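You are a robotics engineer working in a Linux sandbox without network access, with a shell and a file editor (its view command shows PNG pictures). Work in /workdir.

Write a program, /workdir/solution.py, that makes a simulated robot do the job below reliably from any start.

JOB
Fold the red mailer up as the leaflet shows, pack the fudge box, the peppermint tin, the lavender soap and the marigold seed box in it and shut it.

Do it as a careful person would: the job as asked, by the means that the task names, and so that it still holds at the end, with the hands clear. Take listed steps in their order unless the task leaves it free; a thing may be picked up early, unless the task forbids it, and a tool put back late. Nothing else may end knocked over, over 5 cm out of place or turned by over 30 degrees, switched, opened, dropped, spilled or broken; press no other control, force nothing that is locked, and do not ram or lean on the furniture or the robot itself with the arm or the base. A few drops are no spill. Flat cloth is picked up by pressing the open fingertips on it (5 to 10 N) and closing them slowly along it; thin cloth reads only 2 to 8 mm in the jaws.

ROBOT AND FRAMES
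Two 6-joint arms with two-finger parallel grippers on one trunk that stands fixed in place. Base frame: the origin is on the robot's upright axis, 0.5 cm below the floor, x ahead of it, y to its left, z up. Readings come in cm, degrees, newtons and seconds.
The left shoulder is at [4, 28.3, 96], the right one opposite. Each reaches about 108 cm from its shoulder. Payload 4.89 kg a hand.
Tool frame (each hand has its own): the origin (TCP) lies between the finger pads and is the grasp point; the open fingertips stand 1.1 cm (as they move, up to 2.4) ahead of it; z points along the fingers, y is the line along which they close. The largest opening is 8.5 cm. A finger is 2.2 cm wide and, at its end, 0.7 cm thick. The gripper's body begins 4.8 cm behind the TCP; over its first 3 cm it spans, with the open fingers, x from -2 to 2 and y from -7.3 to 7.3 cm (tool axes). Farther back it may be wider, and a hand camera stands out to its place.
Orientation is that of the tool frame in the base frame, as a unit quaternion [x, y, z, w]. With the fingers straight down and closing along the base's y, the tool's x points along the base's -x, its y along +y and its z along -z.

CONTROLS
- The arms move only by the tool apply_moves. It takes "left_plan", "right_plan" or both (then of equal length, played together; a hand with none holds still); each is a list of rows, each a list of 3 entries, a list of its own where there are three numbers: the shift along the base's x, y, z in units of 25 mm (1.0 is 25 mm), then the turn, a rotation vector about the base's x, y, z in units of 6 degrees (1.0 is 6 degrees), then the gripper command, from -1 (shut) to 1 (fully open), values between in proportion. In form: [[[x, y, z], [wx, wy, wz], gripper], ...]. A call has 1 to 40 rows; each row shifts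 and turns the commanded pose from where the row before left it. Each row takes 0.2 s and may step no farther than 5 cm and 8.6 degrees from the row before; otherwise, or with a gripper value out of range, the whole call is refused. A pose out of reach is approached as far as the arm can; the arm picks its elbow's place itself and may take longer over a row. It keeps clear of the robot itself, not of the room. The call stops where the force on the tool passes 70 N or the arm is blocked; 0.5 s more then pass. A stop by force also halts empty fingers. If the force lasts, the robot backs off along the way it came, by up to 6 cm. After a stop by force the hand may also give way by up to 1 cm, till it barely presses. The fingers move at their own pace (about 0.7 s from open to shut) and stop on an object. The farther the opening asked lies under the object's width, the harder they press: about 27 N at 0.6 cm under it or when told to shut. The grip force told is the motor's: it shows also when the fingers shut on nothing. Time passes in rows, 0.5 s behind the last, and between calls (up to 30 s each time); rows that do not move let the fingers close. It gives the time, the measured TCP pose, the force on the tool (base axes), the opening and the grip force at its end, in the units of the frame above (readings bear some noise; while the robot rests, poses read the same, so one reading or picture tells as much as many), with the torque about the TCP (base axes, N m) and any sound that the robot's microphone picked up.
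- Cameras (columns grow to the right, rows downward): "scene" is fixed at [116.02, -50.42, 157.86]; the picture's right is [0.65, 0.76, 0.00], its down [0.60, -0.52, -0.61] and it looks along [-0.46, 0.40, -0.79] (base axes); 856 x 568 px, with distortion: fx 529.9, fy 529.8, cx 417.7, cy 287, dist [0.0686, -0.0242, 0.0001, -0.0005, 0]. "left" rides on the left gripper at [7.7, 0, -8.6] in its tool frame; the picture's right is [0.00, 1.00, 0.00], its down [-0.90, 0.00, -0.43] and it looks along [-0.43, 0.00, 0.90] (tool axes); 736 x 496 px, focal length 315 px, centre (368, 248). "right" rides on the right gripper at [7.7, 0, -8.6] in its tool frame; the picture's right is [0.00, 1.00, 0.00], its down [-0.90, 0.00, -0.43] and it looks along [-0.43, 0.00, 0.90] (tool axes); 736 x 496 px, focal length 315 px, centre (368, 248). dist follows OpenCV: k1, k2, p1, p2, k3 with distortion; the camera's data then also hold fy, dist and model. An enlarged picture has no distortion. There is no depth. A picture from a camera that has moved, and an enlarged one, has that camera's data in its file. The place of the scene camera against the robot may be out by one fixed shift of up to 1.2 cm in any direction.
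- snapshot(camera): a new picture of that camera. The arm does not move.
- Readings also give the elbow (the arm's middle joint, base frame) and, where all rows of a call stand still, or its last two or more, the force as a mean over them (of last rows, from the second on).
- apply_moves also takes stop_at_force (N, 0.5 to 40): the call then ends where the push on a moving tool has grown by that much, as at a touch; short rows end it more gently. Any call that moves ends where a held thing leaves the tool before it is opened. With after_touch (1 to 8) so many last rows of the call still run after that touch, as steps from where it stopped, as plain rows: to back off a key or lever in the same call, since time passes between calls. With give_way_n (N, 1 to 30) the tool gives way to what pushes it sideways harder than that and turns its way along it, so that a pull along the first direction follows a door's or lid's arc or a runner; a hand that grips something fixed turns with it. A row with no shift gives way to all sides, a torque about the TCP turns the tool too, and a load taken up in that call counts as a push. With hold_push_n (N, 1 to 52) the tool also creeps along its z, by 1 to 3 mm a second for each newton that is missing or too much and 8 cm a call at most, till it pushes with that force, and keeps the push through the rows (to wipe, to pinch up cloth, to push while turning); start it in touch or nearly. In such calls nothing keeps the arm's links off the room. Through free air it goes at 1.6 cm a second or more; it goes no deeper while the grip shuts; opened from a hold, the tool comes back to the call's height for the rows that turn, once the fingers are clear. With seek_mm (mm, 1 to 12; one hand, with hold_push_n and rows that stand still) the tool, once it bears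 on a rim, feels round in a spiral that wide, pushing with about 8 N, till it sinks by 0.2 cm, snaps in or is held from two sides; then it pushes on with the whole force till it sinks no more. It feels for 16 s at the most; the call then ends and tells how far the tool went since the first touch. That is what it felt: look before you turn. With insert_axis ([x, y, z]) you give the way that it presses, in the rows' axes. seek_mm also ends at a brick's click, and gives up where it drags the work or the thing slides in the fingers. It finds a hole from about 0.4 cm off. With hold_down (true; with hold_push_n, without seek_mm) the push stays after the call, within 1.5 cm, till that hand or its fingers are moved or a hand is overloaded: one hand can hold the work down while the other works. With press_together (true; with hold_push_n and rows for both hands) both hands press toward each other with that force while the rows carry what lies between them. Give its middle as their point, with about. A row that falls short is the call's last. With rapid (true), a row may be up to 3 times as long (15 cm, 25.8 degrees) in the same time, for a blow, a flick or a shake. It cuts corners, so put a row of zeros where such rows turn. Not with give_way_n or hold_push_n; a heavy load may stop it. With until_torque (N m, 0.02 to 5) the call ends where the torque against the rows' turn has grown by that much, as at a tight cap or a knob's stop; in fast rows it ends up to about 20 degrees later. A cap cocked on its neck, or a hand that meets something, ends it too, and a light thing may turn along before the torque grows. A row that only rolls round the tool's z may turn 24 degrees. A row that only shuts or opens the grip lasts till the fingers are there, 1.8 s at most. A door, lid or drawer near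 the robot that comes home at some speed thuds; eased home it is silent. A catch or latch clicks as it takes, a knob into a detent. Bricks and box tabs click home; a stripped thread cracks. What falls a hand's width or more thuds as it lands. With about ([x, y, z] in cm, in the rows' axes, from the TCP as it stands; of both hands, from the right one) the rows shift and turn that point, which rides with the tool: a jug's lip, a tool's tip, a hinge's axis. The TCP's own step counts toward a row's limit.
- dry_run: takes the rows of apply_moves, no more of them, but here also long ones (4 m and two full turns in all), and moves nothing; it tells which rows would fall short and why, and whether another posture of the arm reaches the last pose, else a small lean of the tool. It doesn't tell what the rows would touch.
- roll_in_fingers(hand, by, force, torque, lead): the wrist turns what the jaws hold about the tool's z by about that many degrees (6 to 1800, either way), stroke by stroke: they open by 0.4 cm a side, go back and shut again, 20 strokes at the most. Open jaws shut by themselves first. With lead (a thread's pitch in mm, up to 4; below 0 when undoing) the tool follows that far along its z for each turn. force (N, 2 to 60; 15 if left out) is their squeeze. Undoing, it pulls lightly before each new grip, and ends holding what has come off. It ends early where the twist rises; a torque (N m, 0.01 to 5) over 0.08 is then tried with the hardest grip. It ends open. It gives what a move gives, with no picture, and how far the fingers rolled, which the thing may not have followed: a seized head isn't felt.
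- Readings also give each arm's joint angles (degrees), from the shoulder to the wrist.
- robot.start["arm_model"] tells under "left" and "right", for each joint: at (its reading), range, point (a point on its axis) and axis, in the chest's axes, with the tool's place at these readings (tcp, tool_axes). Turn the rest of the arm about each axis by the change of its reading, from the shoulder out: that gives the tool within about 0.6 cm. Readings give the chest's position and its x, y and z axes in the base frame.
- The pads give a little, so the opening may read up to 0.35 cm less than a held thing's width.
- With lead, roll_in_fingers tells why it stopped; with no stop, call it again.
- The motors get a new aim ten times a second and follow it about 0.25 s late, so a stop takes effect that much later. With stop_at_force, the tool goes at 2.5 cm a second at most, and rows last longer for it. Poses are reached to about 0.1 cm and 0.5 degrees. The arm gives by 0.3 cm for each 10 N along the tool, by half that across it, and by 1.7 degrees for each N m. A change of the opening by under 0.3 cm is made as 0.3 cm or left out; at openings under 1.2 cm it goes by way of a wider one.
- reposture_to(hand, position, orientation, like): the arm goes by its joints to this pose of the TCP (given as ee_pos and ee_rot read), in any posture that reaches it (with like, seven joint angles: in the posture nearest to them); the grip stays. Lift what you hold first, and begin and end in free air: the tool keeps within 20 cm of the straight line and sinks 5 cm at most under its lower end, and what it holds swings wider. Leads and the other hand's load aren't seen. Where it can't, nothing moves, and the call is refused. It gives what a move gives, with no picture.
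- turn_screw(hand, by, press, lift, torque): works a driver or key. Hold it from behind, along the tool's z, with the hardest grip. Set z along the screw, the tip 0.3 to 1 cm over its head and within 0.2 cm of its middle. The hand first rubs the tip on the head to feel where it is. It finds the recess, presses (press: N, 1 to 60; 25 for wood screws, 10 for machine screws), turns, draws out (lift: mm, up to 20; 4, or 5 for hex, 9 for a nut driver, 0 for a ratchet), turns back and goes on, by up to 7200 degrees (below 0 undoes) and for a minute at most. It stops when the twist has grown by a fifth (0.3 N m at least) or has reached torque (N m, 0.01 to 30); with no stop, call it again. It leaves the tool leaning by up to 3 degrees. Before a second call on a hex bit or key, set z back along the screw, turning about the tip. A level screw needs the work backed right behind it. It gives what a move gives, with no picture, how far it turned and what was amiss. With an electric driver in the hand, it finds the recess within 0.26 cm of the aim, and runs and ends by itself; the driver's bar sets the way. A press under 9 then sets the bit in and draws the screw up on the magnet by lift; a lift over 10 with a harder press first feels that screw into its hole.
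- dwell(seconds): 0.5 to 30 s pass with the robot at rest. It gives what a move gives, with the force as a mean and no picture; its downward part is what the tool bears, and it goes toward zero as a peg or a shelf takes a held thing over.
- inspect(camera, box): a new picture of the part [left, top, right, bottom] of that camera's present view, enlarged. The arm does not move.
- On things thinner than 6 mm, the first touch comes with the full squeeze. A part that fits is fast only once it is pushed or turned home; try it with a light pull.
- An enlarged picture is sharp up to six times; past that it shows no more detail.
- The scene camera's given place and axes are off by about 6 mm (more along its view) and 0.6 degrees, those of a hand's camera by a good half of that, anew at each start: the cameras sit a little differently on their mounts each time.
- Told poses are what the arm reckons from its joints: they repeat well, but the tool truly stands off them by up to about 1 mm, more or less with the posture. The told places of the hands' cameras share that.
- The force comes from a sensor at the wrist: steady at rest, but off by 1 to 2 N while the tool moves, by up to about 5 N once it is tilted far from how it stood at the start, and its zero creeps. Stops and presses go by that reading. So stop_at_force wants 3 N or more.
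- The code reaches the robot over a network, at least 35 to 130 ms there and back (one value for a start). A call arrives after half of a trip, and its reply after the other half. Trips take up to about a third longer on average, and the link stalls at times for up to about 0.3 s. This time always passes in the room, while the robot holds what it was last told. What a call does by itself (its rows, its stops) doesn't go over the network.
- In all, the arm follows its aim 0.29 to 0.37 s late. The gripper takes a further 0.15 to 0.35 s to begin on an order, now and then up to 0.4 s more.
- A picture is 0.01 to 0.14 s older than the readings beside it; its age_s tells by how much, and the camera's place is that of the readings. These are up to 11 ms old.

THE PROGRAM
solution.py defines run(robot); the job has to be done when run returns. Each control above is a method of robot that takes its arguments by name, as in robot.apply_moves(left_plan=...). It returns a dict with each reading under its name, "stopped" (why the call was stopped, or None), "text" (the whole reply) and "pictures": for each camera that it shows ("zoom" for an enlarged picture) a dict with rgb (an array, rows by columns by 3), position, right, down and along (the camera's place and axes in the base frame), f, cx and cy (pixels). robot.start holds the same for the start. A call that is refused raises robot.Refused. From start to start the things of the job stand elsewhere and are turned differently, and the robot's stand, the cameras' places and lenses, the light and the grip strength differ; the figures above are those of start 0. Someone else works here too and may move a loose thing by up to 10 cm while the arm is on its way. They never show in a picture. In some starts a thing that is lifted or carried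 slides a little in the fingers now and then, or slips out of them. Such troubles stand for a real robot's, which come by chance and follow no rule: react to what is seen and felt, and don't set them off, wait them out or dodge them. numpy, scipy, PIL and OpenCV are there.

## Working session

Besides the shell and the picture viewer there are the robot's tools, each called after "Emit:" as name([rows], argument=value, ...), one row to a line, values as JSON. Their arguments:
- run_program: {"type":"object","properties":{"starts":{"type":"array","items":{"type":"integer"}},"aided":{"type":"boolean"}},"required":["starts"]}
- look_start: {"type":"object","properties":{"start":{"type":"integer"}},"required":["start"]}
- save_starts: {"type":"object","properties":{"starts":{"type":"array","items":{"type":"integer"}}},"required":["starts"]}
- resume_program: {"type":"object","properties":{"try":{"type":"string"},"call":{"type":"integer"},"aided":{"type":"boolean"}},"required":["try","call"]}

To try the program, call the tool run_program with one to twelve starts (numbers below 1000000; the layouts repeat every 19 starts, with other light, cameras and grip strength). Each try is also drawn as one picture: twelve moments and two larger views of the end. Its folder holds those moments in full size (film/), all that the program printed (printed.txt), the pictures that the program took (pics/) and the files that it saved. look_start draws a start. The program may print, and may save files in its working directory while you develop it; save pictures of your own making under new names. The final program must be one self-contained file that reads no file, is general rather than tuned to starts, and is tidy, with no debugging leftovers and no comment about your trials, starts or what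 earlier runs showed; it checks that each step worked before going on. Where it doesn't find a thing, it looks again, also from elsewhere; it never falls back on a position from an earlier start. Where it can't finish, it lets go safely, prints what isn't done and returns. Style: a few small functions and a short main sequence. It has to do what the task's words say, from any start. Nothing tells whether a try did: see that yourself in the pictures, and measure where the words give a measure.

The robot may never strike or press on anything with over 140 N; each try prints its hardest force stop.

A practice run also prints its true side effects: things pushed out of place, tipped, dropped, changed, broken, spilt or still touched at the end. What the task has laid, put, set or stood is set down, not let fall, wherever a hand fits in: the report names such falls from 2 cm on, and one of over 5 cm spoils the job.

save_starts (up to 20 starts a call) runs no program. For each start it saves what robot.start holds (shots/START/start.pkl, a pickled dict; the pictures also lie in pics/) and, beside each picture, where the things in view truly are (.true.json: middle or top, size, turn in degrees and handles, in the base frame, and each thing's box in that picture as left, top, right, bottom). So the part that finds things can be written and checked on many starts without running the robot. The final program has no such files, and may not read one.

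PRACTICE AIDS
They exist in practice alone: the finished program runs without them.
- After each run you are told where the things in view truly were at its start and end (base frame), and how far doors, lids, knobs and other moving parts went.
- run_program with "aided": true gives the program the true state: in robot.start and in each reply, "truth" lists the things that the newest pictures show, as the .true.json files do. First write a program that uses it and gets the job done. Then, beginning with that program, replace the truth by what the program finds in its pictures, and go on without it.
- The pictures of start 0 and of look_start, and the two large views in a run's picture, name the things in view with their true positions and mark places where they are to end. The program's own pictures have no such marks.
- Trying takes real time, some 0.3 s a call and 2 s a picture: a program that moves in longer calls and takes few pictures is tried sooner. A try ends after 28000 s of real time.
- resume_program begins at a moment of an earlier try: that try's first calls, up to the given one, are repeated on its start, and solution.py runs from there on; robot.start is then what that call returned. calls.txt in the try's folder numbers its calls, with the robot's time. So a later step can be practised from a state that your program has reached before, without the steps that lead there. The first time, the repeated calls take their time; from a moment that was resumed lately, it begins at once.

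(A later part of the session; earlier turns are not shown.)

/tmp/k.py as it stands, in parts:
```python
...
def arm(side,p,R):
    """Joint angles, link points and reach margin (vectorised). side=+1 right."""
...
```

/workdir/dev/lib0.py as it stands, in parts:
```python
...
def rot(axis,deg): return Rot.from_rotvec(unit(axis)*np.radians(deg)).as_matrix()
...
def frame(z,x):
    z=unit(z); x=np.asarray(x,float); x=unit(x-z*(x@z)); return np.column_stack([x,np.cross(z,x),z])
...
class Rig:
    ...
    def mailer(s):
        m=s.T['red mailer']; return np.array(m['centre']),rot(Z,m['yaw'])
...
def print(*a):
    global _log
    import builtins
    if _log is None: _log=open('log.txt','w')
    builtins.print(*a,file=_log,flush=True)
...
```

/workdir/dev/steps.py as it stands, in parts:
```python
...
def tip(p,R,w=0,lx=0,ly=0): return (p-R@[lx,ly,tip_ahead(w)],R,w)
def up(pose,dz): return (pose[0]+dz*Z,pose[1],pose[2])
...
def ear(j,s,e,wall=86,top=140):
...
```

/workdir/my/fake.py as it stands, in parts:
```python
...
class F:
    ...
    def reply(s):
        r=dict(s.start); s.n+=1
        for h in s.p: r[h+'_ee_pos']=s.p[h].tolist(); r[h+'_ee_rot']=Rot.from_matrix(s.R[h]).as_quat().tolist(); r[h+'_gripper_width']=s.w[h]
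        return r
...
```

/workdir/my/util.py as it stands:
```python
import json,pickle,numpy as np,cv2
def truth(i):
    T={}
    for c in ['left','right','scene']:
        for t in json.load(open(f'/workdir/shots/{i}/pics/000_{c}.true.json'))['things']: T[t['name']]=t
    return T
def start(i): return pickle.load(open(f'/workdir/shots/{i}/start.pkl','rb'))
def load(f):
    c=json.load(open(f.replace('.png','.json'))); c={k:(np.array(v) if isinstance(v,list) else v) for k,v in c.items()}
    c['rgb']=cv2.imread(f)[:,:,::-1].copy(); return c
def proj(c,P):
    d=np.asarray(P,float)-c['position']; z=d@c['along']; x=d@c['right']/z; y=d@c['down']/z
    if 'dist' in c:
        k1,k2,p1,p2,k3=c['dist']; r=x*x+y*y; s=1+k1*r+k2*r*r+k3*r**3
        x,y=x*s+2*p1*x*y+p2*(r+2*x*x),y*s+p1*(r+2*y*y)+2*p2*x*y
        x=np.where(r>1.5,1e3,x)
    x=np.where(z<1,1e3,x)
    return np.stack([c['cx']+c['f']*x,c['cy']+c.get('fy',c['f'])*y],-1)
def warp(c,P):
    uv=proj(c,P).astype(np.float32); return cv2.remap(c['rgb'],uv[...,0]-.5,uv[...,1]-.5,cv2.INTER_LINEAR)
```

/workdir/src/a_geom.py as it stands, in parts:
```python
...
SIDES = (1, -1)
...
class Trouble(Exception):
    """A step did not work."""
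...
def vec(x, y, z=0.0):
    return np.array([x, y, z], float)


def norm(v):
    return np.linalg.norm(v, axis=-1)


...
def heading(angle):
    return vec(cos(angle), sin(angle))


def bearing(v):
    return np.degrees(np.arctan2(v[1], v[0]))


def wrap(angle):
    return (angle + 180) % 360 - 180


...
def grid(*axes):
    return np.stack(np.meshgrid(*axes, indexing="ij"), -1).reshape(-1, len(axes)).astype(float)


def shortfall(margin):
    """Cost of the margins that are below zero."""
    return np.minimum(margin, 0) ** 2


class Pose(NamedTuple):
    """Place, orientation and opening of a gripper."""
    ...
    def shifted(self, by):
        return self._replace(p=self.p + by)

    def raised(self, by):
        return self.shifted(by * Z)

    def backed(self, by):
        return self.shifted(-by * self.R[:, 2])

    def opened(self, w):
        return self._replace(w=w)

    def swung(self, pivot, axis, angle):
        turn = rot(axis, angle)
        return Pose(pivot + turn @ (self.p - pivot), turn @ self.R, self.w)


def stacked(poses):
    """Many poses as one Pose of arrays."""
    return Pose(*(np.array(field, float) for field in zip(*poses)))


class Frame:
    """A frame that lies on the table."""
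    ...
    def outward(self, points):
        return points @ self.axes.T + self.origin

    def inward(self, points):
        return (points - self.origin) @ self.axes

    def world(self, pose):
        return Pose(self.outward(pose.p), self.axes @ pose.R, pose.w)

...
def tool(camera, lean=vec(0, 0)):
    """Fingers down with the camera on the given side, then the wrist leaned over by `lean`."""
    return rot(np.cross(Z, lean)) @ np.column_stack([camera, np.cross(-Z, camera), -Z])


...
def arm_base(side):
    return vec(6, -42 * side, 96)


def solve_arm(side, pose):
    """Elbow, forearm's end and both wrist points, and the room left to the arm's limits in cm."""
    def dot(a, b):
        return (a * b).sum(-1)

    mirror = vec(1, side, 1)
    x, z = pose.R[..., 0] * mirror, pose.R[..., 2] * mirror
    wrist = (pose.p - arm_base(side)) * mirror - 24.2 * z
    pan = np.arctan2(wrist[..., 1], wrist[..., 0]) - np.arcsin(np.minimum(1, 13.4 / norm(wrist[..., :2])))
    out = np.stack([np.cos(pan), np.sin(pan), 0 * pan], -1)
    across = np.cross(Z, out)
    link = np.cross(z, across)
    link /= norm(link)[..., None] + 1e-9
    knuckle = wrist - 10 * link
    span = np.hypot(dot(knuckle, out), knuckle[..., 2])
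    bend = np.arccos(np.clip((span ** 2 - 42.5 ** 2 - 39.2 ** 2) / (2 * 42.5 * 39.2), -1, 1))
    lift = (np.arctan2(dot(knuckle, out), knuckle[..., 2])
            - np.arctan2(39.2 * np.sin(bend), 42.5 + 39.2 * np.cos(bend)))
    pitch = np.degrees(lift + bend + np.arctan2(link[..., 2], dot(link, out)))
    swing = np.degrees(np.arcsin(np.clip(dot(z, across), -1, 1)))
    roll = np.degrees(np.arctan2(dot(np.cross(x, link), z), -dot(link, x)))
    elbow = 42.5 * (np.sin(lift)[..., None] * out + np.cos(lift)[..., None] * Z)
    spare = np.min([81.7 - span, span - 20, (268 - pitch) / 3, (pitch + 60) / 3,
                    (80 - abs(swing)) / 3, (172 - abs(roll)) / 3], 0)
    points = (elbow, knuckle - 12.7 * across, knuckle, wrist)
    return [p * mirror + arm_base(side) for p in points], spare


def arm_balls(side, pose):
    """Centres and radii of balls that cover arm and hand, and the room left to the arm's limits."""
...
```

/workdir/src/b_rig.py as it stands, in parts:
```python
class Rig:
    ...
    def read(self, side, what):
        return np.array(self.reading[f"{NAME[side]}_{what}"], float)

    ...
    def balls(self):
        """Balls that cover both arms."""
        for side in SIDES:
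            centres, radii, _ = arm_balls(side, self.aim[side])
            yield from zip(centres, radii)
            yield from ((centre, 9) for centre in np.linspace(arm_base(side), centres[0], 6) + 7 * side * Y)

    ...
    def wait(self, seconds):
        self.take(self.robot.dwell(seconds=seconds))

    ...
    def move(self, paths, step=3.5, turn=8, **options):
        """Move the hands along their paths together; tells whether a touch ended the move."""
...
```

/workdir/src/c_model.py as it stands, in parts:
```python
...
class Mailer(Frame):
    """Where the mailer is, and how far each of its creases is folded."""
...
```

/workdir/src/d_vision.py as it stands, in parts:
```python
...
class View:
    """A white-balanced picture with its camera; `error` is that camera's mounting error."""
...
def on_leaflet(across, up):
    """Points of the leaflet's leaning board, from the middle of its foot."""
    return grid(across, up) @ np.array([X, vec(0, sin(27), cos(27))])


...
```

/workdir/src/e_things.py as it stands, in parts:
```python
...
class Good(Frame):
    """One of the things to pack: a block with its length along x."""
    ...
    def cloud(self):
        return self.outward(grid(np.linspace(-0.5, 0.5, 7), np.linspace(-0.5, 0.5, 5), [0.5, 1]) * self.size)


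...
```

View /workdir/my/a.png

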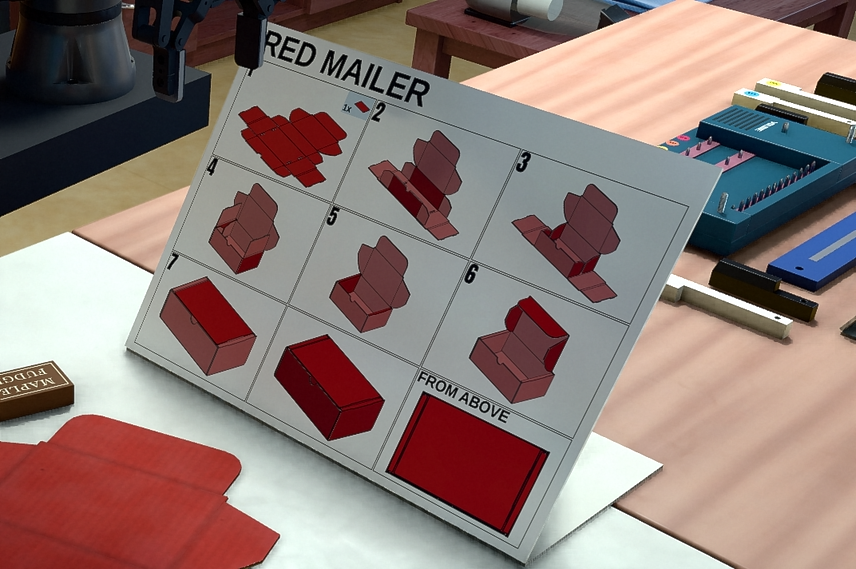

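```bash
cd /workdir && sed -i '/STAT\[:\]/d' src/e_things.py && python3 - <<'E'
import sys; sys.path.insert(0,'my'); import util,os
print({tuple(util.truth(i)['red mailer']['size']) for i in map(int,os.listdir('shots'))},{tuple(util.truth(i)['mailer leaflet']['size']) for i in map(int,os.listdir('shots'))})
print({util.truth(i)[n]['tilt'] for i in map(int,os.listdir('shots')) for n in ('fudge box','peppermint tin','lavender soap','marigold seed box')})
E
cat > src/f_room.py <<'E'
# ---------------------------------------------------------------- the room

WORLD = Frame(vec(0, 0), 0)
CAMERAS = ("scene", "left", "right")


class Room:
    """The robot, and what it knows of the table and the things on it."""

    def __init__(self, robot):
        self.rig = Rig(robot)
        self.errors = {camera: np.zeros(6) for camera in CAMERAS}
        self.mailer = self.leaflet = self.table = None
        self.goods = {}

    def view(self, camera, reply):
        return View(camera, reply["pictures"][camera], self.errors[camera], self.rig.balls())

    def look(self, *cameras):
        return [self.view(camera, self.rig.robot.snapshot(camera=camera)) for camera in cameras or CAMERAS]

    def hand(self, side, frame=None):
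        return Hand(self, side, frame or self.mailer)

    def table_gap(self, points):
        """How far inside the table's edge these points lie."""
        return ndimage.map_coordinates(self.table, [points[..., 0] - MAP_X[0], points[..., 1] - MAP_Y[0]],
                                       order=1, cval=-50)

    def leaflet_gap(self, points):
        local, slope = self.leaflet.inward(points), on_leaflet([0], [1])[0]
        return norm(local - np.clip(local[..., :1], -21, 21) * X - np.clip(local @ slope, 0, 30)[..., None] * slope)

    def strain(self, side, poses):
        """For each pose, how near it brings the arm to its limits and to the leaflet."""
        centres, radii, spare = arm_balls(side, poses)
        if self.leaflet is None:
            return shortfall(spare - 5)
        return shortfall(spare - 5) + shortfall((self.leaflet_gap(centres) - radii).min(-1) - 4)

    def crowding(self, side, poses, skip=None, load=0.0):
        """For each pose, how near it brings the arm and its load to the other arm and the things."""
        centres, radii, _ = arm_balls(side, poses)
        others, other_radii, _ = arm_balls(-side, self.rig.aim[-side])
        cost = shortfall(((norm(centres[..., None, :] - others) - other_radii).min(-1) - radii).min(-1) - 3)
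        if self.mailer:
            things = [self.mailer] + [good for name, good in self.goods.items() if name != skip]
            tree = cKDTree(np.vstack([thing.cloud() for thing in things]))
            gaps = np.minimum(tree.query(centres, distance_upper_bound=9)[0], centres[..., 2] - self.mailer.origin[2] + 1.5)
            cost += shortfall(gaps - radii - 2).sum(-1) + 3 * shortfall(tree.query(poses.p)[0] - load)
        return cost


def unwound(side, pose):
    """A pose as place, lean and the camera's bearing, counted so that the wrist doesn't wind up."""
    back = -pose.R[:, 2]
    lean = heading(bearing(back)) * np.degrees(np.arccos(min(back[2], 1)))
    camera = bearing(rot(np.cross(lean, Z)) @ pose.R[:, 0])
    home = bearing(pose.p - arm_base(side)) + 180 - 12 * side
    return np.r_[pose.p, lean, home + wrap(camera - home)]


def route(room, side, goal, load):
    """The clearest of several ways through free air to a pose."""
    start, end = unwound(side, room.rig.aim[side]), unwound(side, goal)
    ways = []
    for rise, detour in product((-99, 0, 4, 9, 15, 22, 30), (0 * X, 15 * X, -15 * X, 15 * Y, -15 * Y)):
        first, last = start.copy(), end.copy()
        first[2], last[2] = np.maximum([start[2], end[2]], min(start[2], end[2]) + rise if rise else max(start[2], end[2]))
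        stops = [start, first, (first + last) / 2 + np.r_[detour, 0, 0, 0, 0], last, end]
        way = [Pose(q[:3], tool(heading(q[6]), q[3:6]), room.rig.aim[side].w if b is first else goal.w)
               for a, b in zip(stops, stops[1:])
               for q in np.linspace(a, b, 1 + int(np.ceil(max(norm((b - a)[:3]) / 3, norm((b - a)[3:]) / 7))))[1:]]
        ways.append(way + [goal])

    def cost(way):
        poses = stacked(way)
        return len(way) + ((room.strain(side, poses) + room.crowding(side, poses, load=load)) ** 2).sum()

    return min(ways, key=cost)


class Hand:
    """One hand, with its poses given in some frame."""

    def __init__(self, room, side, frame):
        self.room, self.rig, self.side, self.frame = room, room.rig, side, frame

    @property
    def aim(self):
        return self.frame.local(self.rig.aim[self.side])

    @property
    def measured(self):
        return self.frame.local(self.rig.measured(self.side))

    @property
    def lag(self):
        return self.measured.p - self.aim.p

    @property
    def force(self):
        return self.rig.read(self.side, "ft_force") @ self.frame.axes

    def go(self, *path, **options):
        return self.rig.move({self.side: [self.frame.world(pose) for pose in path]}, **options)

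    def travel(self, goal, load=0.0):
        self.rig.move({self.side: route(self.room, self.side, self.frame.world(goal), load)})

    def press(self, pose):
        """Hold the card down at this pose, by the give of the arm."""
        self.travel(pose.raised(2.5))
        self.go(pose.raised(-1.3), step=0.7)

    def release(self):
        pose = self.aim
        self.go(pose.raised(1), pose.raised(4).opened(pose.w + 0.6), step=0.8)

    def pinch(self, pose, thickness, opening=3.5):
        """Take a standing panel between the pads."""
        self.travel(pose.backed(5).opened(opening))
        self.go(pose.opened(opening), step=2)
        self.go(pose)
        if abs(self.measured.w - thickness) > 0.15 + 0.2 * thickness:
            raise Trouble(f"the card read {self.measured.w} cm in the jaws, not {thickness}")

    def unpinch(self):
        pose = self.aim.opened(3)
        self.go(pose)
        self.go(pose.backed(5))

    def bear(self, pose):
        """Reach a pose against a crease, and stay there while the crease sets."""
        self.go(pose)
        for _ in range(2):
            self.go(pose.shifted(-self.lag / max(1, norm(self.lag))))
        self.rig.wait(3)


def lookout(side, x=40, y=36, camera=115):
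    """A pose high over the table; the default one is where an idle hand rests."""
    return Pose(vec(x, -side * y, 114), tool(heading(-side * camera)), OPEN)


LOOKOUTS = [(40, 36, 115), (68, 24, 160), (42, 52, 205), (34, 20, 180)]


def rest(room, *sides):
    for side in sides:
        if norm(room.rig.aim[side].p - lookout(side).p) > 1:
            room.hand(side, WORLD).travel(lookout(side))


def look_around(room):
    """Pictures from one pair of lookouts after another."""
    for place in LOOKOUTS:
        for side in SIDES:
            room.hand(side, WORLD).travel(lookout(side, *place))
        yield room.look()


E
cat > src/g_poses.py <<'E'
# ---------------------------------------------------------------- poses on the mailer

def flat_press(point, camera, lean, w):
    """The edges of both open fingertips on the flat card."""
    return tip(point + CARD * Z, tool(camera, lean * camera), w, edge=camera)


FLOOR_PRESS = flat_press(vec(3.5, 3.5), Y, 35, 6)
BACK_PRESS = flat_press(vec(-3, 10.8), Y, 35, 6)
FRONT_GRIP = tip(vec(-4.5, -HALF_DEPTH, 4), tool(-X, -20 * X))


def side_press(s):
    return flat_press(vec(17.5 * s, 0), s * X, 25, 7.5)


def side_grip(s):
    return tip(vec(9 * s, -3, 3.5), tool(-Y, -15 * Y))


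def top_press(s):
    """The open jaws astride the top edge of a finished side wall."""
    return tip(vec(9.1 * s, 0, WALL_TOP + 0.05), tool(-Y, 52 * s * X), 1.4, finger=-s * X)


class Flap(NamedTuple):
    """A panel that is pushed up from below at its free edge, by a hand with this camera side and lean."""
    hinge: np.ndarray
    outward: np.ndarray
    length: float
    camera: np.ndarray
    lean: float

    def point(self, angle, radius):
        """A point of the underside when the flap stands at an angle."""
        return self.hinge + CARD / 2 * Z + rot(np.cross(self.outward, Z), angle) @ (radius * self.outward - CARD / 2 * Z)

    def corner(self, point, finger=1, yaw=0.0, roll=0.0, lean=0.0, depth=0.0):
        """The outer corner of one fingertip at a point, or `depth` past it."""
        along = np.cross(Z, self.outward)
        R = rot(along, lean) @ rot(Z, yaw) @ rot(self.outward, roll) @ tool(self.camera)
        return tip(point + 1.35 * finger * along + depth * R[:, 2], R, 1.3, -self.outward, finger * along, 0.7)

    def push(self, angle, depth=2.0):
        """The fingers behind the flap, overlapping it by `depth`."""
        if angle < 90 - self.lean:
            return self.corner(self.point(angle, self.length), lean=self.lean, depth=depth)
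        return self.corner(self.point(angle, self.length - depth), lean=self.lean)


FRONT_FLAP = Flap(vec(3.5, -HALF_DEPTH), -Y, 6.25, -Y, 25)
BACK_FLAP = Flap(vec(-3.5, HALF_DEPTH), Y, 22.8, -Y, 12)


def side_flap(s):
    return Flap(vec(HALF_WIDTH * s, 0), s * X, 12.82, s * X, 20)


def floor_tilt(angle):
    """Pinching the front wall, with the floor tilted up about the back crease."""
    pose = tip(vec(4.5, -HALF_DEPTH, 3.4), tool(X)).swung(vec(0, -HALF_DEPTH, CARD / 2), X, 2 + 0.4 * angle)
    return pose.swung(vec(0, HALF_DEPTH, CARD / 2), -X, angle)


def from_side(s, x, y, z=3.0, turn=0.0):
    """The shut fingertips at a point, coming low from one side."""
    return tip(vec(s * x, y, z), rot(Z, -s * turn) @ tool(-Y, 50 * s * X))


def ear_push(s, end, angle):
    """The fingertips behind the front (end -1) or back (end +1) ear."""
    radius = np.interp(angle, [-58, -30, 15], [6.1, 4.4, 4])
    turn = np.interp(angle, [0, 135], [0, 30]) if end > 0 else 0
    return from_side(s, 9 + radius * cos(angle), end * (5.83 - radius * sin(angle)), 2.6, turn)


def astride_side(s, x, z, w, lean=0.0):
    """The jaws astride a side wall, with the inner fingertip at x and z."""
    return tip(vec(s * x, -0.3, z), tool(-Y, s * lean * X), w, finger=-s * X)


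def beside_wing(s, x, y, z=12.3):
    return tip(vec(s * x, y, z), tool(s * X, 55 * s * X), 5.5)


def wing_push(s, angle, back=7.5):
    """The front finger folds a wing while the other one, at y = back, stays behind the lid."""
    point = vec(s * WING_HINGE, HALF_DEPTH, 12.3) + rot(Z, -s * angle) @ vec(3.7 * s, CARD / 2)
    w = min(back - point[1], 6) if angle > 80 else 5.5
    return tip(point, tool(s * X, 55 * s * X), w, edge=Z, finger=-Y)


def on_lid(angle, radius, lift=0.0):
    """A point on the lid, which stands upright at angle 0 and is shut at 90."""
    return LID_HINGE + rot(X, angle) @ vec(0, lift, radius)


def tuck_pinch(angle):
    crease = on_lid(0, LID_LENGTH) + 2 * X
    return tip(crease + 2 * Z, tool(X)).swung(crease, X, angle)


def lid_cup(lid, tuck):
    """One finger on the tuck flap and one behind the lid, which hold them at these angles."""
    front = on_lid(lid, LID_LENGTH) + rot(X, lid + tuck) @ vec(0, CARD / 2, 3)
    span = on_lid(lid, LID_LENGTH - 3, CARD / 2) - front
    return tip(front, tool(X, min(20, -bearing(span[1:])) * Y), norm(span), finger=-Y)


def lid_press(lid):
    return tip(on_lid(lid, 8, CARD / 2), tool(X, -20 * Y), 6.5, finger=Y)


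def farthest_poses(s):
    """The poses of the folding that ask the most room and reach of a hand."""
    both = [side_flap(s).push(0, 0), top_press(s), beside_wing(s, 17, 11.5), wing_push(s, 150), ear_push(s, 1, 140),
            from_side(s, 16, 11), from_side(s, 16, -11), from_side(s, 17, 0), astride_side(s, 6.4, 1.5, 3.4)]
    if s < 0:
        return both + [FLOOR_PRESS, BACK_PRESS, BACK_FLAP.push(18, 0), BACK_FLAP.push(50, 0)]
    return both + [FRONT_FLAP.push(0), floor_tilt(35), floor_tilt(70), tuck_pinch(0).backed(5), tuck_pinch(70), lid_cup(0, 52)]


E
cat > src/h_place.py <<'E'
# ---------------------------------------------------------------- bringing the blank into reach

def work_place(room):
    """The place on the table where both arms can best get at every part of the mailer."""
    origins = grid(np.arange(40, 76, 1.5), np.arange(-36, 24, 1.5), room.mailer.origin[2:])[:, None]
    supported = np.array([vec(24, 0), vec(-24, 0), vec(4, -14), vec(0, 18)])
    best = np.inf, None
    for yaw in range(-110, -19, 5):
        axes = rot(Z, yaw)
        cost = ((yaw + 60) / 20) ** 2 + (norm(origins[:, 0] - room.mailer.origin) / 25) ** 2
        cost += shortfall(room.table_gap(origins + supported @ axes.T) - 2.5).sum(1)
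        cost += shortfall(room.leaflet_gap(origins + FLAT_BLANK[::5] @ axes.T).min(1) - 4)
        for side in SIDES:
            poses = stacked(farthest_poses(side))
            cost += room.strain(side, Pose(origins + poses.p @ axes.T, axes @ poses.R, poses.w)).max(1)
        if cost.min() < best[0]:
            best = cost.min(), Frame(origins[cost.argmin(), 0], yaw)
    return best[1]


E
cat > my/tp.py <<'E'
import sys,time,types,pickle,os,glob; sys.path.insert(0,'/workdir/my')
import util
for f in sorted(glob.glob('/workdir/src/[a-z]_*.py')): exec(open(f).read())
np.set_printoptions(precision=1,suppress=True,linewidth=200)
D=pickle.load(open('/workdir/my/rooms.pkl','rb'))
def mkroom(i):
    d=D[i]; r=Room(types.SimpleNamespace(start=util.start(i)))
    r.mailer=Mailer(*d['mailer']); r.leaflet=Frame(*d['leaflet']); r.table=d['table']
    r.goods={n:Good(n,vec(*g[0][:2],r.mailer.origin[2]),g[1],g[2]) for n,g in d['goods'].items()}
    return r
if __name__=='__main__':
  for i in range(19):
    r=mkroom(i); t=time.time(); f=work_place(r); out=[]
    for s in SIDES:
        P=stacked([f.world(p) for p in farthest_poses(s)]); c,rad,sp=arm_balls(s,P); g=(r.leaflet_gap(c)-rad).min(-1)
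        out.append(f'{NAME[s]} spare {sp.min():.1f}@{sp.argmin()} leaf {g.min():.1f}@{g.argmin()}')
    print(i,f.origin[:2],f.yaw,*out,r.table_gap(f.outward(np.array([vec(24, 0), vec(-24, 0), vec(4, -14), vec(0, 18)]))),f'{time.time()-t:.1f}s')
E
python3 my/tp.py
```

```text
0 [55. -9.] -50 right spare 5.0@9 leaf 24.5@11 left spare 5.1@7 leaf 2.6@10 [ 2.1 17.1  5.4 27.9] 1.4s
1 [58. -3.] -50 right spare 2.2@2 leaf 26.8@11 left spare 3.4@7 leaf 4.5@11 [ 0.1 15.1  3.4 29.1] 1.4s
2 [56.5  6. ] -85 right spare 3.5@11 leaf 25.3@11 left spare 2.3@10 leaf 7.4@11 [ 2.2  2.7  4.3 27.8] 1.4s
3 [58. -3.] -50 right spare 2.2@2 leaf 26.3@11 left spare 3.5@7 leaf 4.1@11 [ 0.1 17.1  4.4 29.2] 1.4s
4 [58. -3.] -50 right spare 2.1@11 leaf 26.4@11 left spare 3.3@7 leaf 4.5@11 [ 1.1 15.1  4.5 29.2] 1.4s
5 [56.5 -3. ] -50 right spare 3.1@11 leaf 26.6@11 left spare 1.7@7 leaf 2.6@5 [-0.9 11.6  4.4 29.1] 1.4s
6 [56.5 -3. ] -50 right spare 3.1@11 leaf 25.4@11 left spare 1.8@7 leaf 0.7@5 [ 0.1 16.4  9.4 26.9] 1.4s
7 [56.5 -4.5] -50 right spare 3.7@2 leaf 25.7@11 left spare 2.8@7 leaf 3.1@5 [-0.4 12.6  3.9 28.4] 1.4s
8 [55. -6.] -45 right spare 2.7@2 leaf 25.0@11 left spare 2.5@2 leaf 2.0@3 [ 1.5 17.5  4.8 29.1] 1.4s
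9 [ 64. -27.] -55 right spare -1.7@2 leaf 11.8@5 left spare -4.5@9 leaf 19.9@11 [22.3 -8.1 -0.9 20.5] 1.4s
10 [46.  16.5] -85 right spare 5.7@11 leaf 20.7@8 left spare -2.7@6 leaf -4.1@1 [ 6.1  5.1  9.9 28.8] 1.4s
11 [55.  -4.5] -45 right spare 2.6@2 leaf 25.2@11 left spare 1.7@2 leaf 2.7@10 [ 1.  15.5  5.3 28.3] 1.5s
12 [ 53.5 -25.5] -40 right spare 2.8@9 leaf 25.3@11 left spare 9.4@9 leaf 1.1@10 [ 1.6 13.   1.7 29.4] 1.4s
13 [56.5 -4.5] -50 right spare 3.9@2 leaf 23.6@11 left spare 3.3@7 leaf 1.7@10 [-0.4 16.8  7.9 26.6] 1.4s
14 [ 47.5 -34.5] -35 right spare 1.3@9 leaf 14.5@5 left spare 8.6@9 leaf 5.0@11 [19.2  2.8  2.7 24.2] 1.4s
15 [56.5 -1.5] -50 right spare 2.6@11 leaf 27.9@11 left spare 1.3@7 leaf 1.0@5 [-1.3 16.6  6.9 28.6] 1.4s
16 [55. -6.] -50 right spare 5.5@2 leaf 26.2@11 left spare 3.2@7 leaf 2.9@5 [ 0.1 18.1  6.4 28.9] 1.4s
17 [56.5 -3. ] -50 right spare 3.5@11 leaf 25.8@11 left spare 2.3@7 leaf 3.9@11 [ 0.1 17.6  2.4 28.8] 1.4s
18 [ 52.  -25.5] -35 right spare 3.1@2 leaf 13.0@5 left spare 12.1@9 leaf 4.6@11 [18.6  9.4  2.4 19. ] 1.4sTraceback (most recent call last):
  File "<stdin>", line 2, in <module>
KeyError: 'mailer leaflet'
```

```bash
cd /workdir && python3 - <<'E'
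import sys; sys.path.insert(0,'my'); import util,os
S=sorted(map(int,os.listdir('shots')))
print([ (i,[n for n in util.truth(i) if 'red' not in n]) for i in S if 'mailer leaflet' not in util.truth(i)])
print({tuple(util.truth(i)['red mailer']['size']) for i in S},{tuple(util.truth(i).get('mailer leaflet',{}).get('size',[])) for i in S})
print({util.truth(i)[n]['tilt'] for i in S for n in ('fudge box','peppermint tin','lavender soap','marigold seed box')})
m=util.start(0)['arm_model']['right']
print(m if not isinstance(m,dict) else [(j['at'],j['range']) for j in m['joints']] if 'joints' in m else m)
E
cat > my/t2.py <<'E'
__name__='x'
src=open('/workdir/my/tp.py').read().replace("exec(open(f).read())","exec(open(f).read().replace('    points = (elbow,','    global LAST; LAST=np.array([81.7-span,pitch,swing,roll]).T\\n    points = (elbow,'))")
exec(src)
for i in map(int,sys.argv[1:]):
    r=mkroom(i); f=work_place(r); print(i,f.origin,f.yaw,'leaflet',r.leaflet.origin,r.leaflet.yaw)
    for s in SIDES:
        P=stacked([f.world(p) for p in farthest_poses(s)]); c,rad,sp=arm_balls(s,P); g=(r.leaflet_gap(c)-rad)
        for k in range(len(sp)):
            if sp[k]<8 or g[k].min()<6: print(' ',NAME[s],k,LAST[k],round(g[k].min(),1),g[k].argmin())
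E
python3 my/t2.py 1 9 10
```

```text
[(2, ['fudge box', 'peppermint tin', 'lavender soap', 'marigold seed box']), (9, ['fudge box', 'peppermint tin', 'lavender soap', 'marigold seed box']), (14, ['fudge box', 'peppermint tin', 'lavender soap', 'marigold seed box']), (21, ['fudge box', 'peppermint tin', 'lavender soap', 'marigold seed box']), (28, ['fudge box', 'peppermint tin', 'lavender soap', 'marigold seed box']), (33, ['fudge box', 'peppermint tin', 'lavender soap', 'marigold seed box']), (37, ['fudge box', 'peppermint tin', 'lavender soap', 'marigold seed box']), (47, ['fudge box', 'peppermint tin', 'lavender soap', 'marigold seed box'])]
{(18.6, 11.3, 0.3)} {(), (42.0, 19.3, 26.5)}
{0}
{'at': [-6.97, 7.24, 0.0, 101.85, 109.06, 89.98, -6.97], 'range': [[-170.0, 170.0], [-95.0, 112.0], [0.0, 0.0], [2.0, 164.0], [-66.0, 273.0], [-170.0, 170.0], [-175.0, 175.0]], 'point': [[6.0, -42.0, 0.0], [7.67, -28.3, 0.0], [7.67, -28.3, 0.0], [11.4, -41.96, 42.16], [48.17, -46.45, 29.33], [49.71, -33.84, 29.33], [59.63, -35.05, 19.33]], 'axis': [[0.0, 0.0, 1.0], [0.1213, 0.9926, 0.0], [0.0, 0.0, 0.0], [0.1213, 0.9926, 0.0], [-0.1213, -0.9926, 0.0], [-0.9926, 0.1213, 0.0007], [-0.0007, 0.0005, -1.0]], 'slides': [False, False, False, False, False, False, False], 'tcp': [59.62, -35.04, 5.12], 'tool_axes': [[-1.0, -0.0002, 0.0007], [-0.0002, 1.0, 0.0005], [-0.0007, 0.0005, -1.0]]}
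1 [58.  -3.  74.1] -50 leaflet [74.  27.  74.1] -4
  right 2 [   2.2   54.    40.4 -143.4] 35.1 19
  right 5 [  5.   72.6  37.9 -49.3] 34.6 15
  right 11 [   2.2   51.5   -9.1 -101. ] 26.8 8
  left 0 [ 56.6 185.3  12.2 -36.4] 11.9 18
  left 2 [ 55.2 205.9  44.3 -43.2] 6.6 12
  left 5 [ 53.  214.9  39.   47.2] 5.0 14
  left 6 [ 58.1 241.1  18.9  73.3] 22.1 3
  left 7 [ 58.3 232.5  32.2  58.1] 13.2 14
  left 10 [  17.8  102.5   26.4 -135. ] 5.1 5
  left 11 [ 13.1 105.4   8.5  44.7] 4.5 5
9 [ 64.  -27.   74.8] -55 leaflet [104.  -39.   74.8] -92
  right 2 [  -1.7   33.2   31.9 -154.2] 13.6 8
  right 3 [  10.2   63.4   33.3 -152.6] 23.4 8
  right 5 [  1.7  55.9  30.  -61. ] 11.8 8
  right 11 [   7.3   64.6  -17.4 -112. ] 27.9 8
  left 9 [  -4.5   72.    31.8 -117.7] 23.9 12
  left 10 [  -0.8   68.2   30.1 -124.1] 22.7 12
  left 11 [-4.3 74.6  9.9 55.5] 19.9 22
  left 12 [-3.7 68.1 10.3 59.1] 28.6 22
10 [46.  16.5 74.5] -85 leaflet [66.  35.  74.5] 4
  right 6 [ 55.2 184.1  49.3  12.6] 34.8 15
  right 11 [  5.7  62.1  17.6 -67.8] 23.1 14
  right 14 [  7.1  78.9  10.7 -58.7] 22.2 14
  left 0 [  55.8  148.9   17.9 -117.4] -3.5 8
  left 1 [ 54.8 128.7  46.3 -35. ] -4.1 8
  left 2 [  40.3  105.2   47.1 -131.1] -3.9 11
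  left 3 [  48.7  124.5   51.9 -116.6] -3.2 8
  left 4 [ 62.6 206.6  47.9  21.6] 2.3 8
  left 5 [ 43.2 125.3  44.2 -35.4] -3.2 7
  left 6 [ 64.4 121.7  33.  -57. ] 5.6 14
  left 7 [ 53.6 124.9  39.9 -45.4] -0.7 11
  left 9 [  27.1  100.3   10.4 -164.8] 12.7 5
  left 10 [  23.3   95.7    6.3 -170.9] 7.4 5
```

```bash
cd /workdir && sed -i 's/span - 20,/span - 15,/' src/a_geom.py && python3 - <<'E'
s=open('src/g_poses.py').read()
s=s.replace('''FLOOR_PRESS = flat_press(vec(3.5, 3.5), Y, 35, 6)
BACK_PRESS = flat_press(vec(-3, 10.8), Y, 35, 6)
FRONT_GRIP = tip(vec(-4.5, -HALF_DEPTH, 4), tool(-X, -20 * X))
''','''def rear_press(x, y):
    return flat_press(vec(x, y), Y, 35, 6)
''')
s=s.replace('''def side_grip(s):''','''def front_grip(s):
    return tip(vec(3 * s, -HALF_DEPTH, 3.6), tool(s * X, 20 * s * X))


def side_grip(s):''')
s=s.replace('''FRONT_FLAP = Flap(vec(3.5, -HALF_DEPTH), -Y, 6.25, -Y, 25)
BACK_FLAP = Flap(vec(-3.5, HALF_DEPTH), Y, 22.8, -Y, 12)
''','''def front_flap(s):
    return Flap(vec(3.5 * s, -HALF_DEPTH), -Y, 6.25, -Y, 25)


def back_flap(s):
    return Flap(vec(3.5 * s, HALF_DEPTH), Y, 22.8, -Y, 12)
''')
s=s.replace("def floor_tilt(angle)","def floor_tilt(s, angle)").replace("tip(vec(4.5, -HALF_DEPTH, 3.4), tool(X))","tip(vec(4.5 * s, -HALF_DEPTH, 3.4), tool(s * X))")
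s=s[:s.index('def farthest_poses')]+'''class Needs(NamedTuple):
    """What a stage of the work asks of the mailer's place: each hand's farthest poses, and points of the table."""
    poses: dict
    supports: list


def wall_needs(s):
    return Needs({s: [front_flap(s).push(0), floor_tilt(s, 35), floor_tilt(s, 70), side_press(s)],
                  -s: [rear_press(3.5 * s, 3.5), rear_press(-3 * s, 10.8), side_press(-s),
                       back_flap(-s).push(18, 0), back_flap(-s).push(50, 0), back_flap(-s).push(80, 0)]},
                 [vec(18, 0), vec(-18, 0), vec(3.5 * s, -14), vec(0, 14)])


def ear_needs(s):
    return Needs({s: [ear_push(s, 1, 140), from_side(s, 17, 11), from_side(s, 17, -11), from_side(s, 17, 0)],
                  -s: [front_grip(-s)]}, [])


def side_needs(s, grip):
    return Needs({s: [side_flap(s).push(0, 0).shifted(3 * s * X), side_flap(s).push(45, 0), top_press(s),
                      astride_side(s, 6.4, 8, 3.4)], -s: [grip]}, [vec(24 * s, 0)])


def wing_needs(s):
    return Needs({s: [beside_wing(s, 17, 11.5), beside_wing(s, 17, 0), wing_push(s, 150)], -s: [side_grip(-s)]}, [])


def lid_needs():
    return Needs({1: [tuck_pinch(0).backed(5), tuck_pinch(80), lid_cup(0, 52), lid_cup(50, 122), lid_press(90)],
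                  -1: [side_grip(-1), top_press(-1)]}, [])


'''
open('src/g_poses.py','w').write(s)
E
cat > src/h_place.py <<'E'
# ---------------------------------------------------------------- moving the mailer

def best_place(room, needs):
    """Cost and frame of the place on the table that best meets these needs."""
    mailer, best = room.mailer, (np.inf, None)
    origins = mailer.origin + grid(np.arange(-26, 15, 2), np.arange(-26, 41, 2), [0])[:, None]
    supports = np.array([*needs.supports, *PANELS["floor"][3]])
    body = mailer.inward(mailer.cloud())[::5]
    for turn in range(-180, 180, 6):
        if abs(wrap(mailer.yaw + turn + 80)) > 65:
            continue
        axes = rot(Z, mailer.yaw + turn)
        cost = abs(turn) / 30 + norm(origins[:, 0] - mailer.origin) / 10
        cost += 2 * shortfall(room.table_gap(origins + supports @ axes.T) - 4).sum(1)
        cost += shortfall(room.leaflet_gap(origins + body @ axes.T).min(1) - 4)
        for side, poses in needs.poses.items():
            p, R, w = stacked(poses)
            cost += room.strain(side, Pose(origins + p @ axes.T, axes @ R, w)).max(1)
        if cost.min() < best[0]:
            best = cost.min(), Frame(origins[cost.argmin(), 0], mailer.yaw + turn)
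    return best


E
cat > my/t2.py <<'E'
__name__='x'
exec(open('/workdir/my/tp.py').read())
for i in map(int,sys.argv[1:]):
    r=mkroom(i); m=r.mailer; out=[]
    def stage(*N):
        C=[best_place(r,n) for n in N]; k=np.argmin([c[0] for c in C]); c,f=C[k]; n=N[k]; sp=g=99
        for s in SIDES:
            cc,rad,s_=arm_balls(s,stacked([f.world(p) for p in n.poses[s]])); sp=min(sp,s_.min()); g=min(g,(r.leaflet_gap(cc)-rad).min())
        t=r.table_gap(f.outward(np.array([*n.supports,*PANELS['floor'][3]]))).min()
        same=norm(f.origin-m.origin)<.1 and f.yaw==m.yaw
        out.append(('M' if k else '')+('=' if same else f'{f.origin[0]:.0f},{f.origin[1]:.0f},{f.yaw:.0f}')+(f' r{sp:.1f}' if sp<4 else '')+(f' l{g:.1f}' if g<3 else '')+(f' t{t:.1f}' if t<3 else '')+(f' ({C[0][0]-C[1][0]:.1f})' if k else ''))
        m.origin,m.yaw=f.origin,f.yaw
    stage(wall_needs(1),wall_needs(-1)); m.angles.update(front=90,back=90)
    stage(ear_needs(-1)); stage(ear_needs(1)); stage(side_needs(1,front_grip(-1)))
    m.angles.update({(n,1):90 for n in('outer','top','inner')}); stage(side_needs(-1,side_grip(1)))
    m.angles.update({(n,-1):90 for n in('outer','top','inner')})
    stage(wing_needs(-1)); stage(wing_needs(1)); stage(lid_needs())
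    print(i,' | '.join(out),flush=True)
E
time (python3 my/t2.py 0 1 2 3 4 5 6 7 8 > /tmp/a & python3 my/t2.py 9 10 11 12 13 14 15 16 17 18 >/tmp/b; wait; cat /tmp/a /tmp/b)
```

```text
0 59,-11,-54 | 59,-11,-48 | 59,-11,-54 | 59,-5,-54 | 57,-5,-54 | 57,-5,-42 | 57,-5,-54 | =
1 52,-2,-52 | 54,-4,-52 | = | 54,-4,-34 | = | 56,-6,-34 | 56,-4,-52 | =
2 M59,10,-121 (5.6) | 59,10,-103 | = | 61,12,-103 | = | 59,12,-103 | = | 57,12,-103
3 54,-2,-49 | 54,-4,-49 | = | 54,2,-49 | 58,0,-49 | 58,0,-55 | = | =
4 54,-4,-49 | = | = | 54,-2,-43 | 56,-4,-43 | = | 56,-4,-55 | =
5 54,-3,-48 | 54,-5,-48 | = | 54,1,-48 | 58,-1,-48 | 58,-3,-48 | 58,-3,-60 | =
6 M50,-9,-18 (0.5) | = | 50,-9,-30 | 50,-5,-30 | 52,-5,-30 | 54,-9,-30 | 52,-9,-42 | 54,-9,-42
7 53,-1,-66 | 55,-3,-48 | = | 55,-1,-48 | 57,-3,-48 | = | 57,-3,-54 | =
8 57,-7,-45 | 55,-7,-45 | = | 55,-3,-45 | 55,-5,-45 | 55,-5,-39 | 55,-5,-51 | =
9 72,-21,-27 r0.8 t-1.4 | = | 72,-21,-81 | = | 72,-21,-93 | = | = | 70,-21,-93
10 48,8,-71 | 58,2,-41 | 58,2,-53 | 58,10,-47 | 62,6,-47 | 62,4,-29 | 62,4,-65 | 56,4,-65
11 M47,-7,-24 (0.0) | 47,-9,-24 | = | 47,-7,-24 | 49,-7,-30 | 51,-9,-24 | 51,-7,-42 | 53,-7,-42
12 M56,-25,-45 (2.7) | = | = | 56,-21,-45 | 54,-21,-45 | 54,-21,-33 | 54,-21,-57 | 54,-21,-45
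13 54,-2,-69 | 54,-2,-39 | 54,-2,-45 | 54,-0,-45 | 58,-0,-45 | 58,-4,-45 | 58,-4,-57 | =
14 M48,-34,-60 r3.7 (4.5) | = | = | = | 48,-34,-66 | = | 48,-34,-84 | 56,-40,-66
15 54,-2,-51 | 54,-4,-51 | = | 54,4,-51 | 58,0,-51 | 58,-2,-45 | 58,-2,-57 | =
16 57,-6,-51 | 55,-8,-51 | = | 55,-2,-51 | 55,-2,-57 | 57,-4,-45 | 57,-4,-57 | =
17 52,3,-73 | 54,-3,-49 | = | 56,1,-49 | 56,1,-55 | 56,-3,-49 | 56,-3,-55 | =
18 47,-18,-26 | = | = | 47,-18,-32 | 49,-20,-32 | = | 49,-20,-56 | 49,-18,-38
real	0m45.529s
user	1m10.027s
sys	0m15.456s
```

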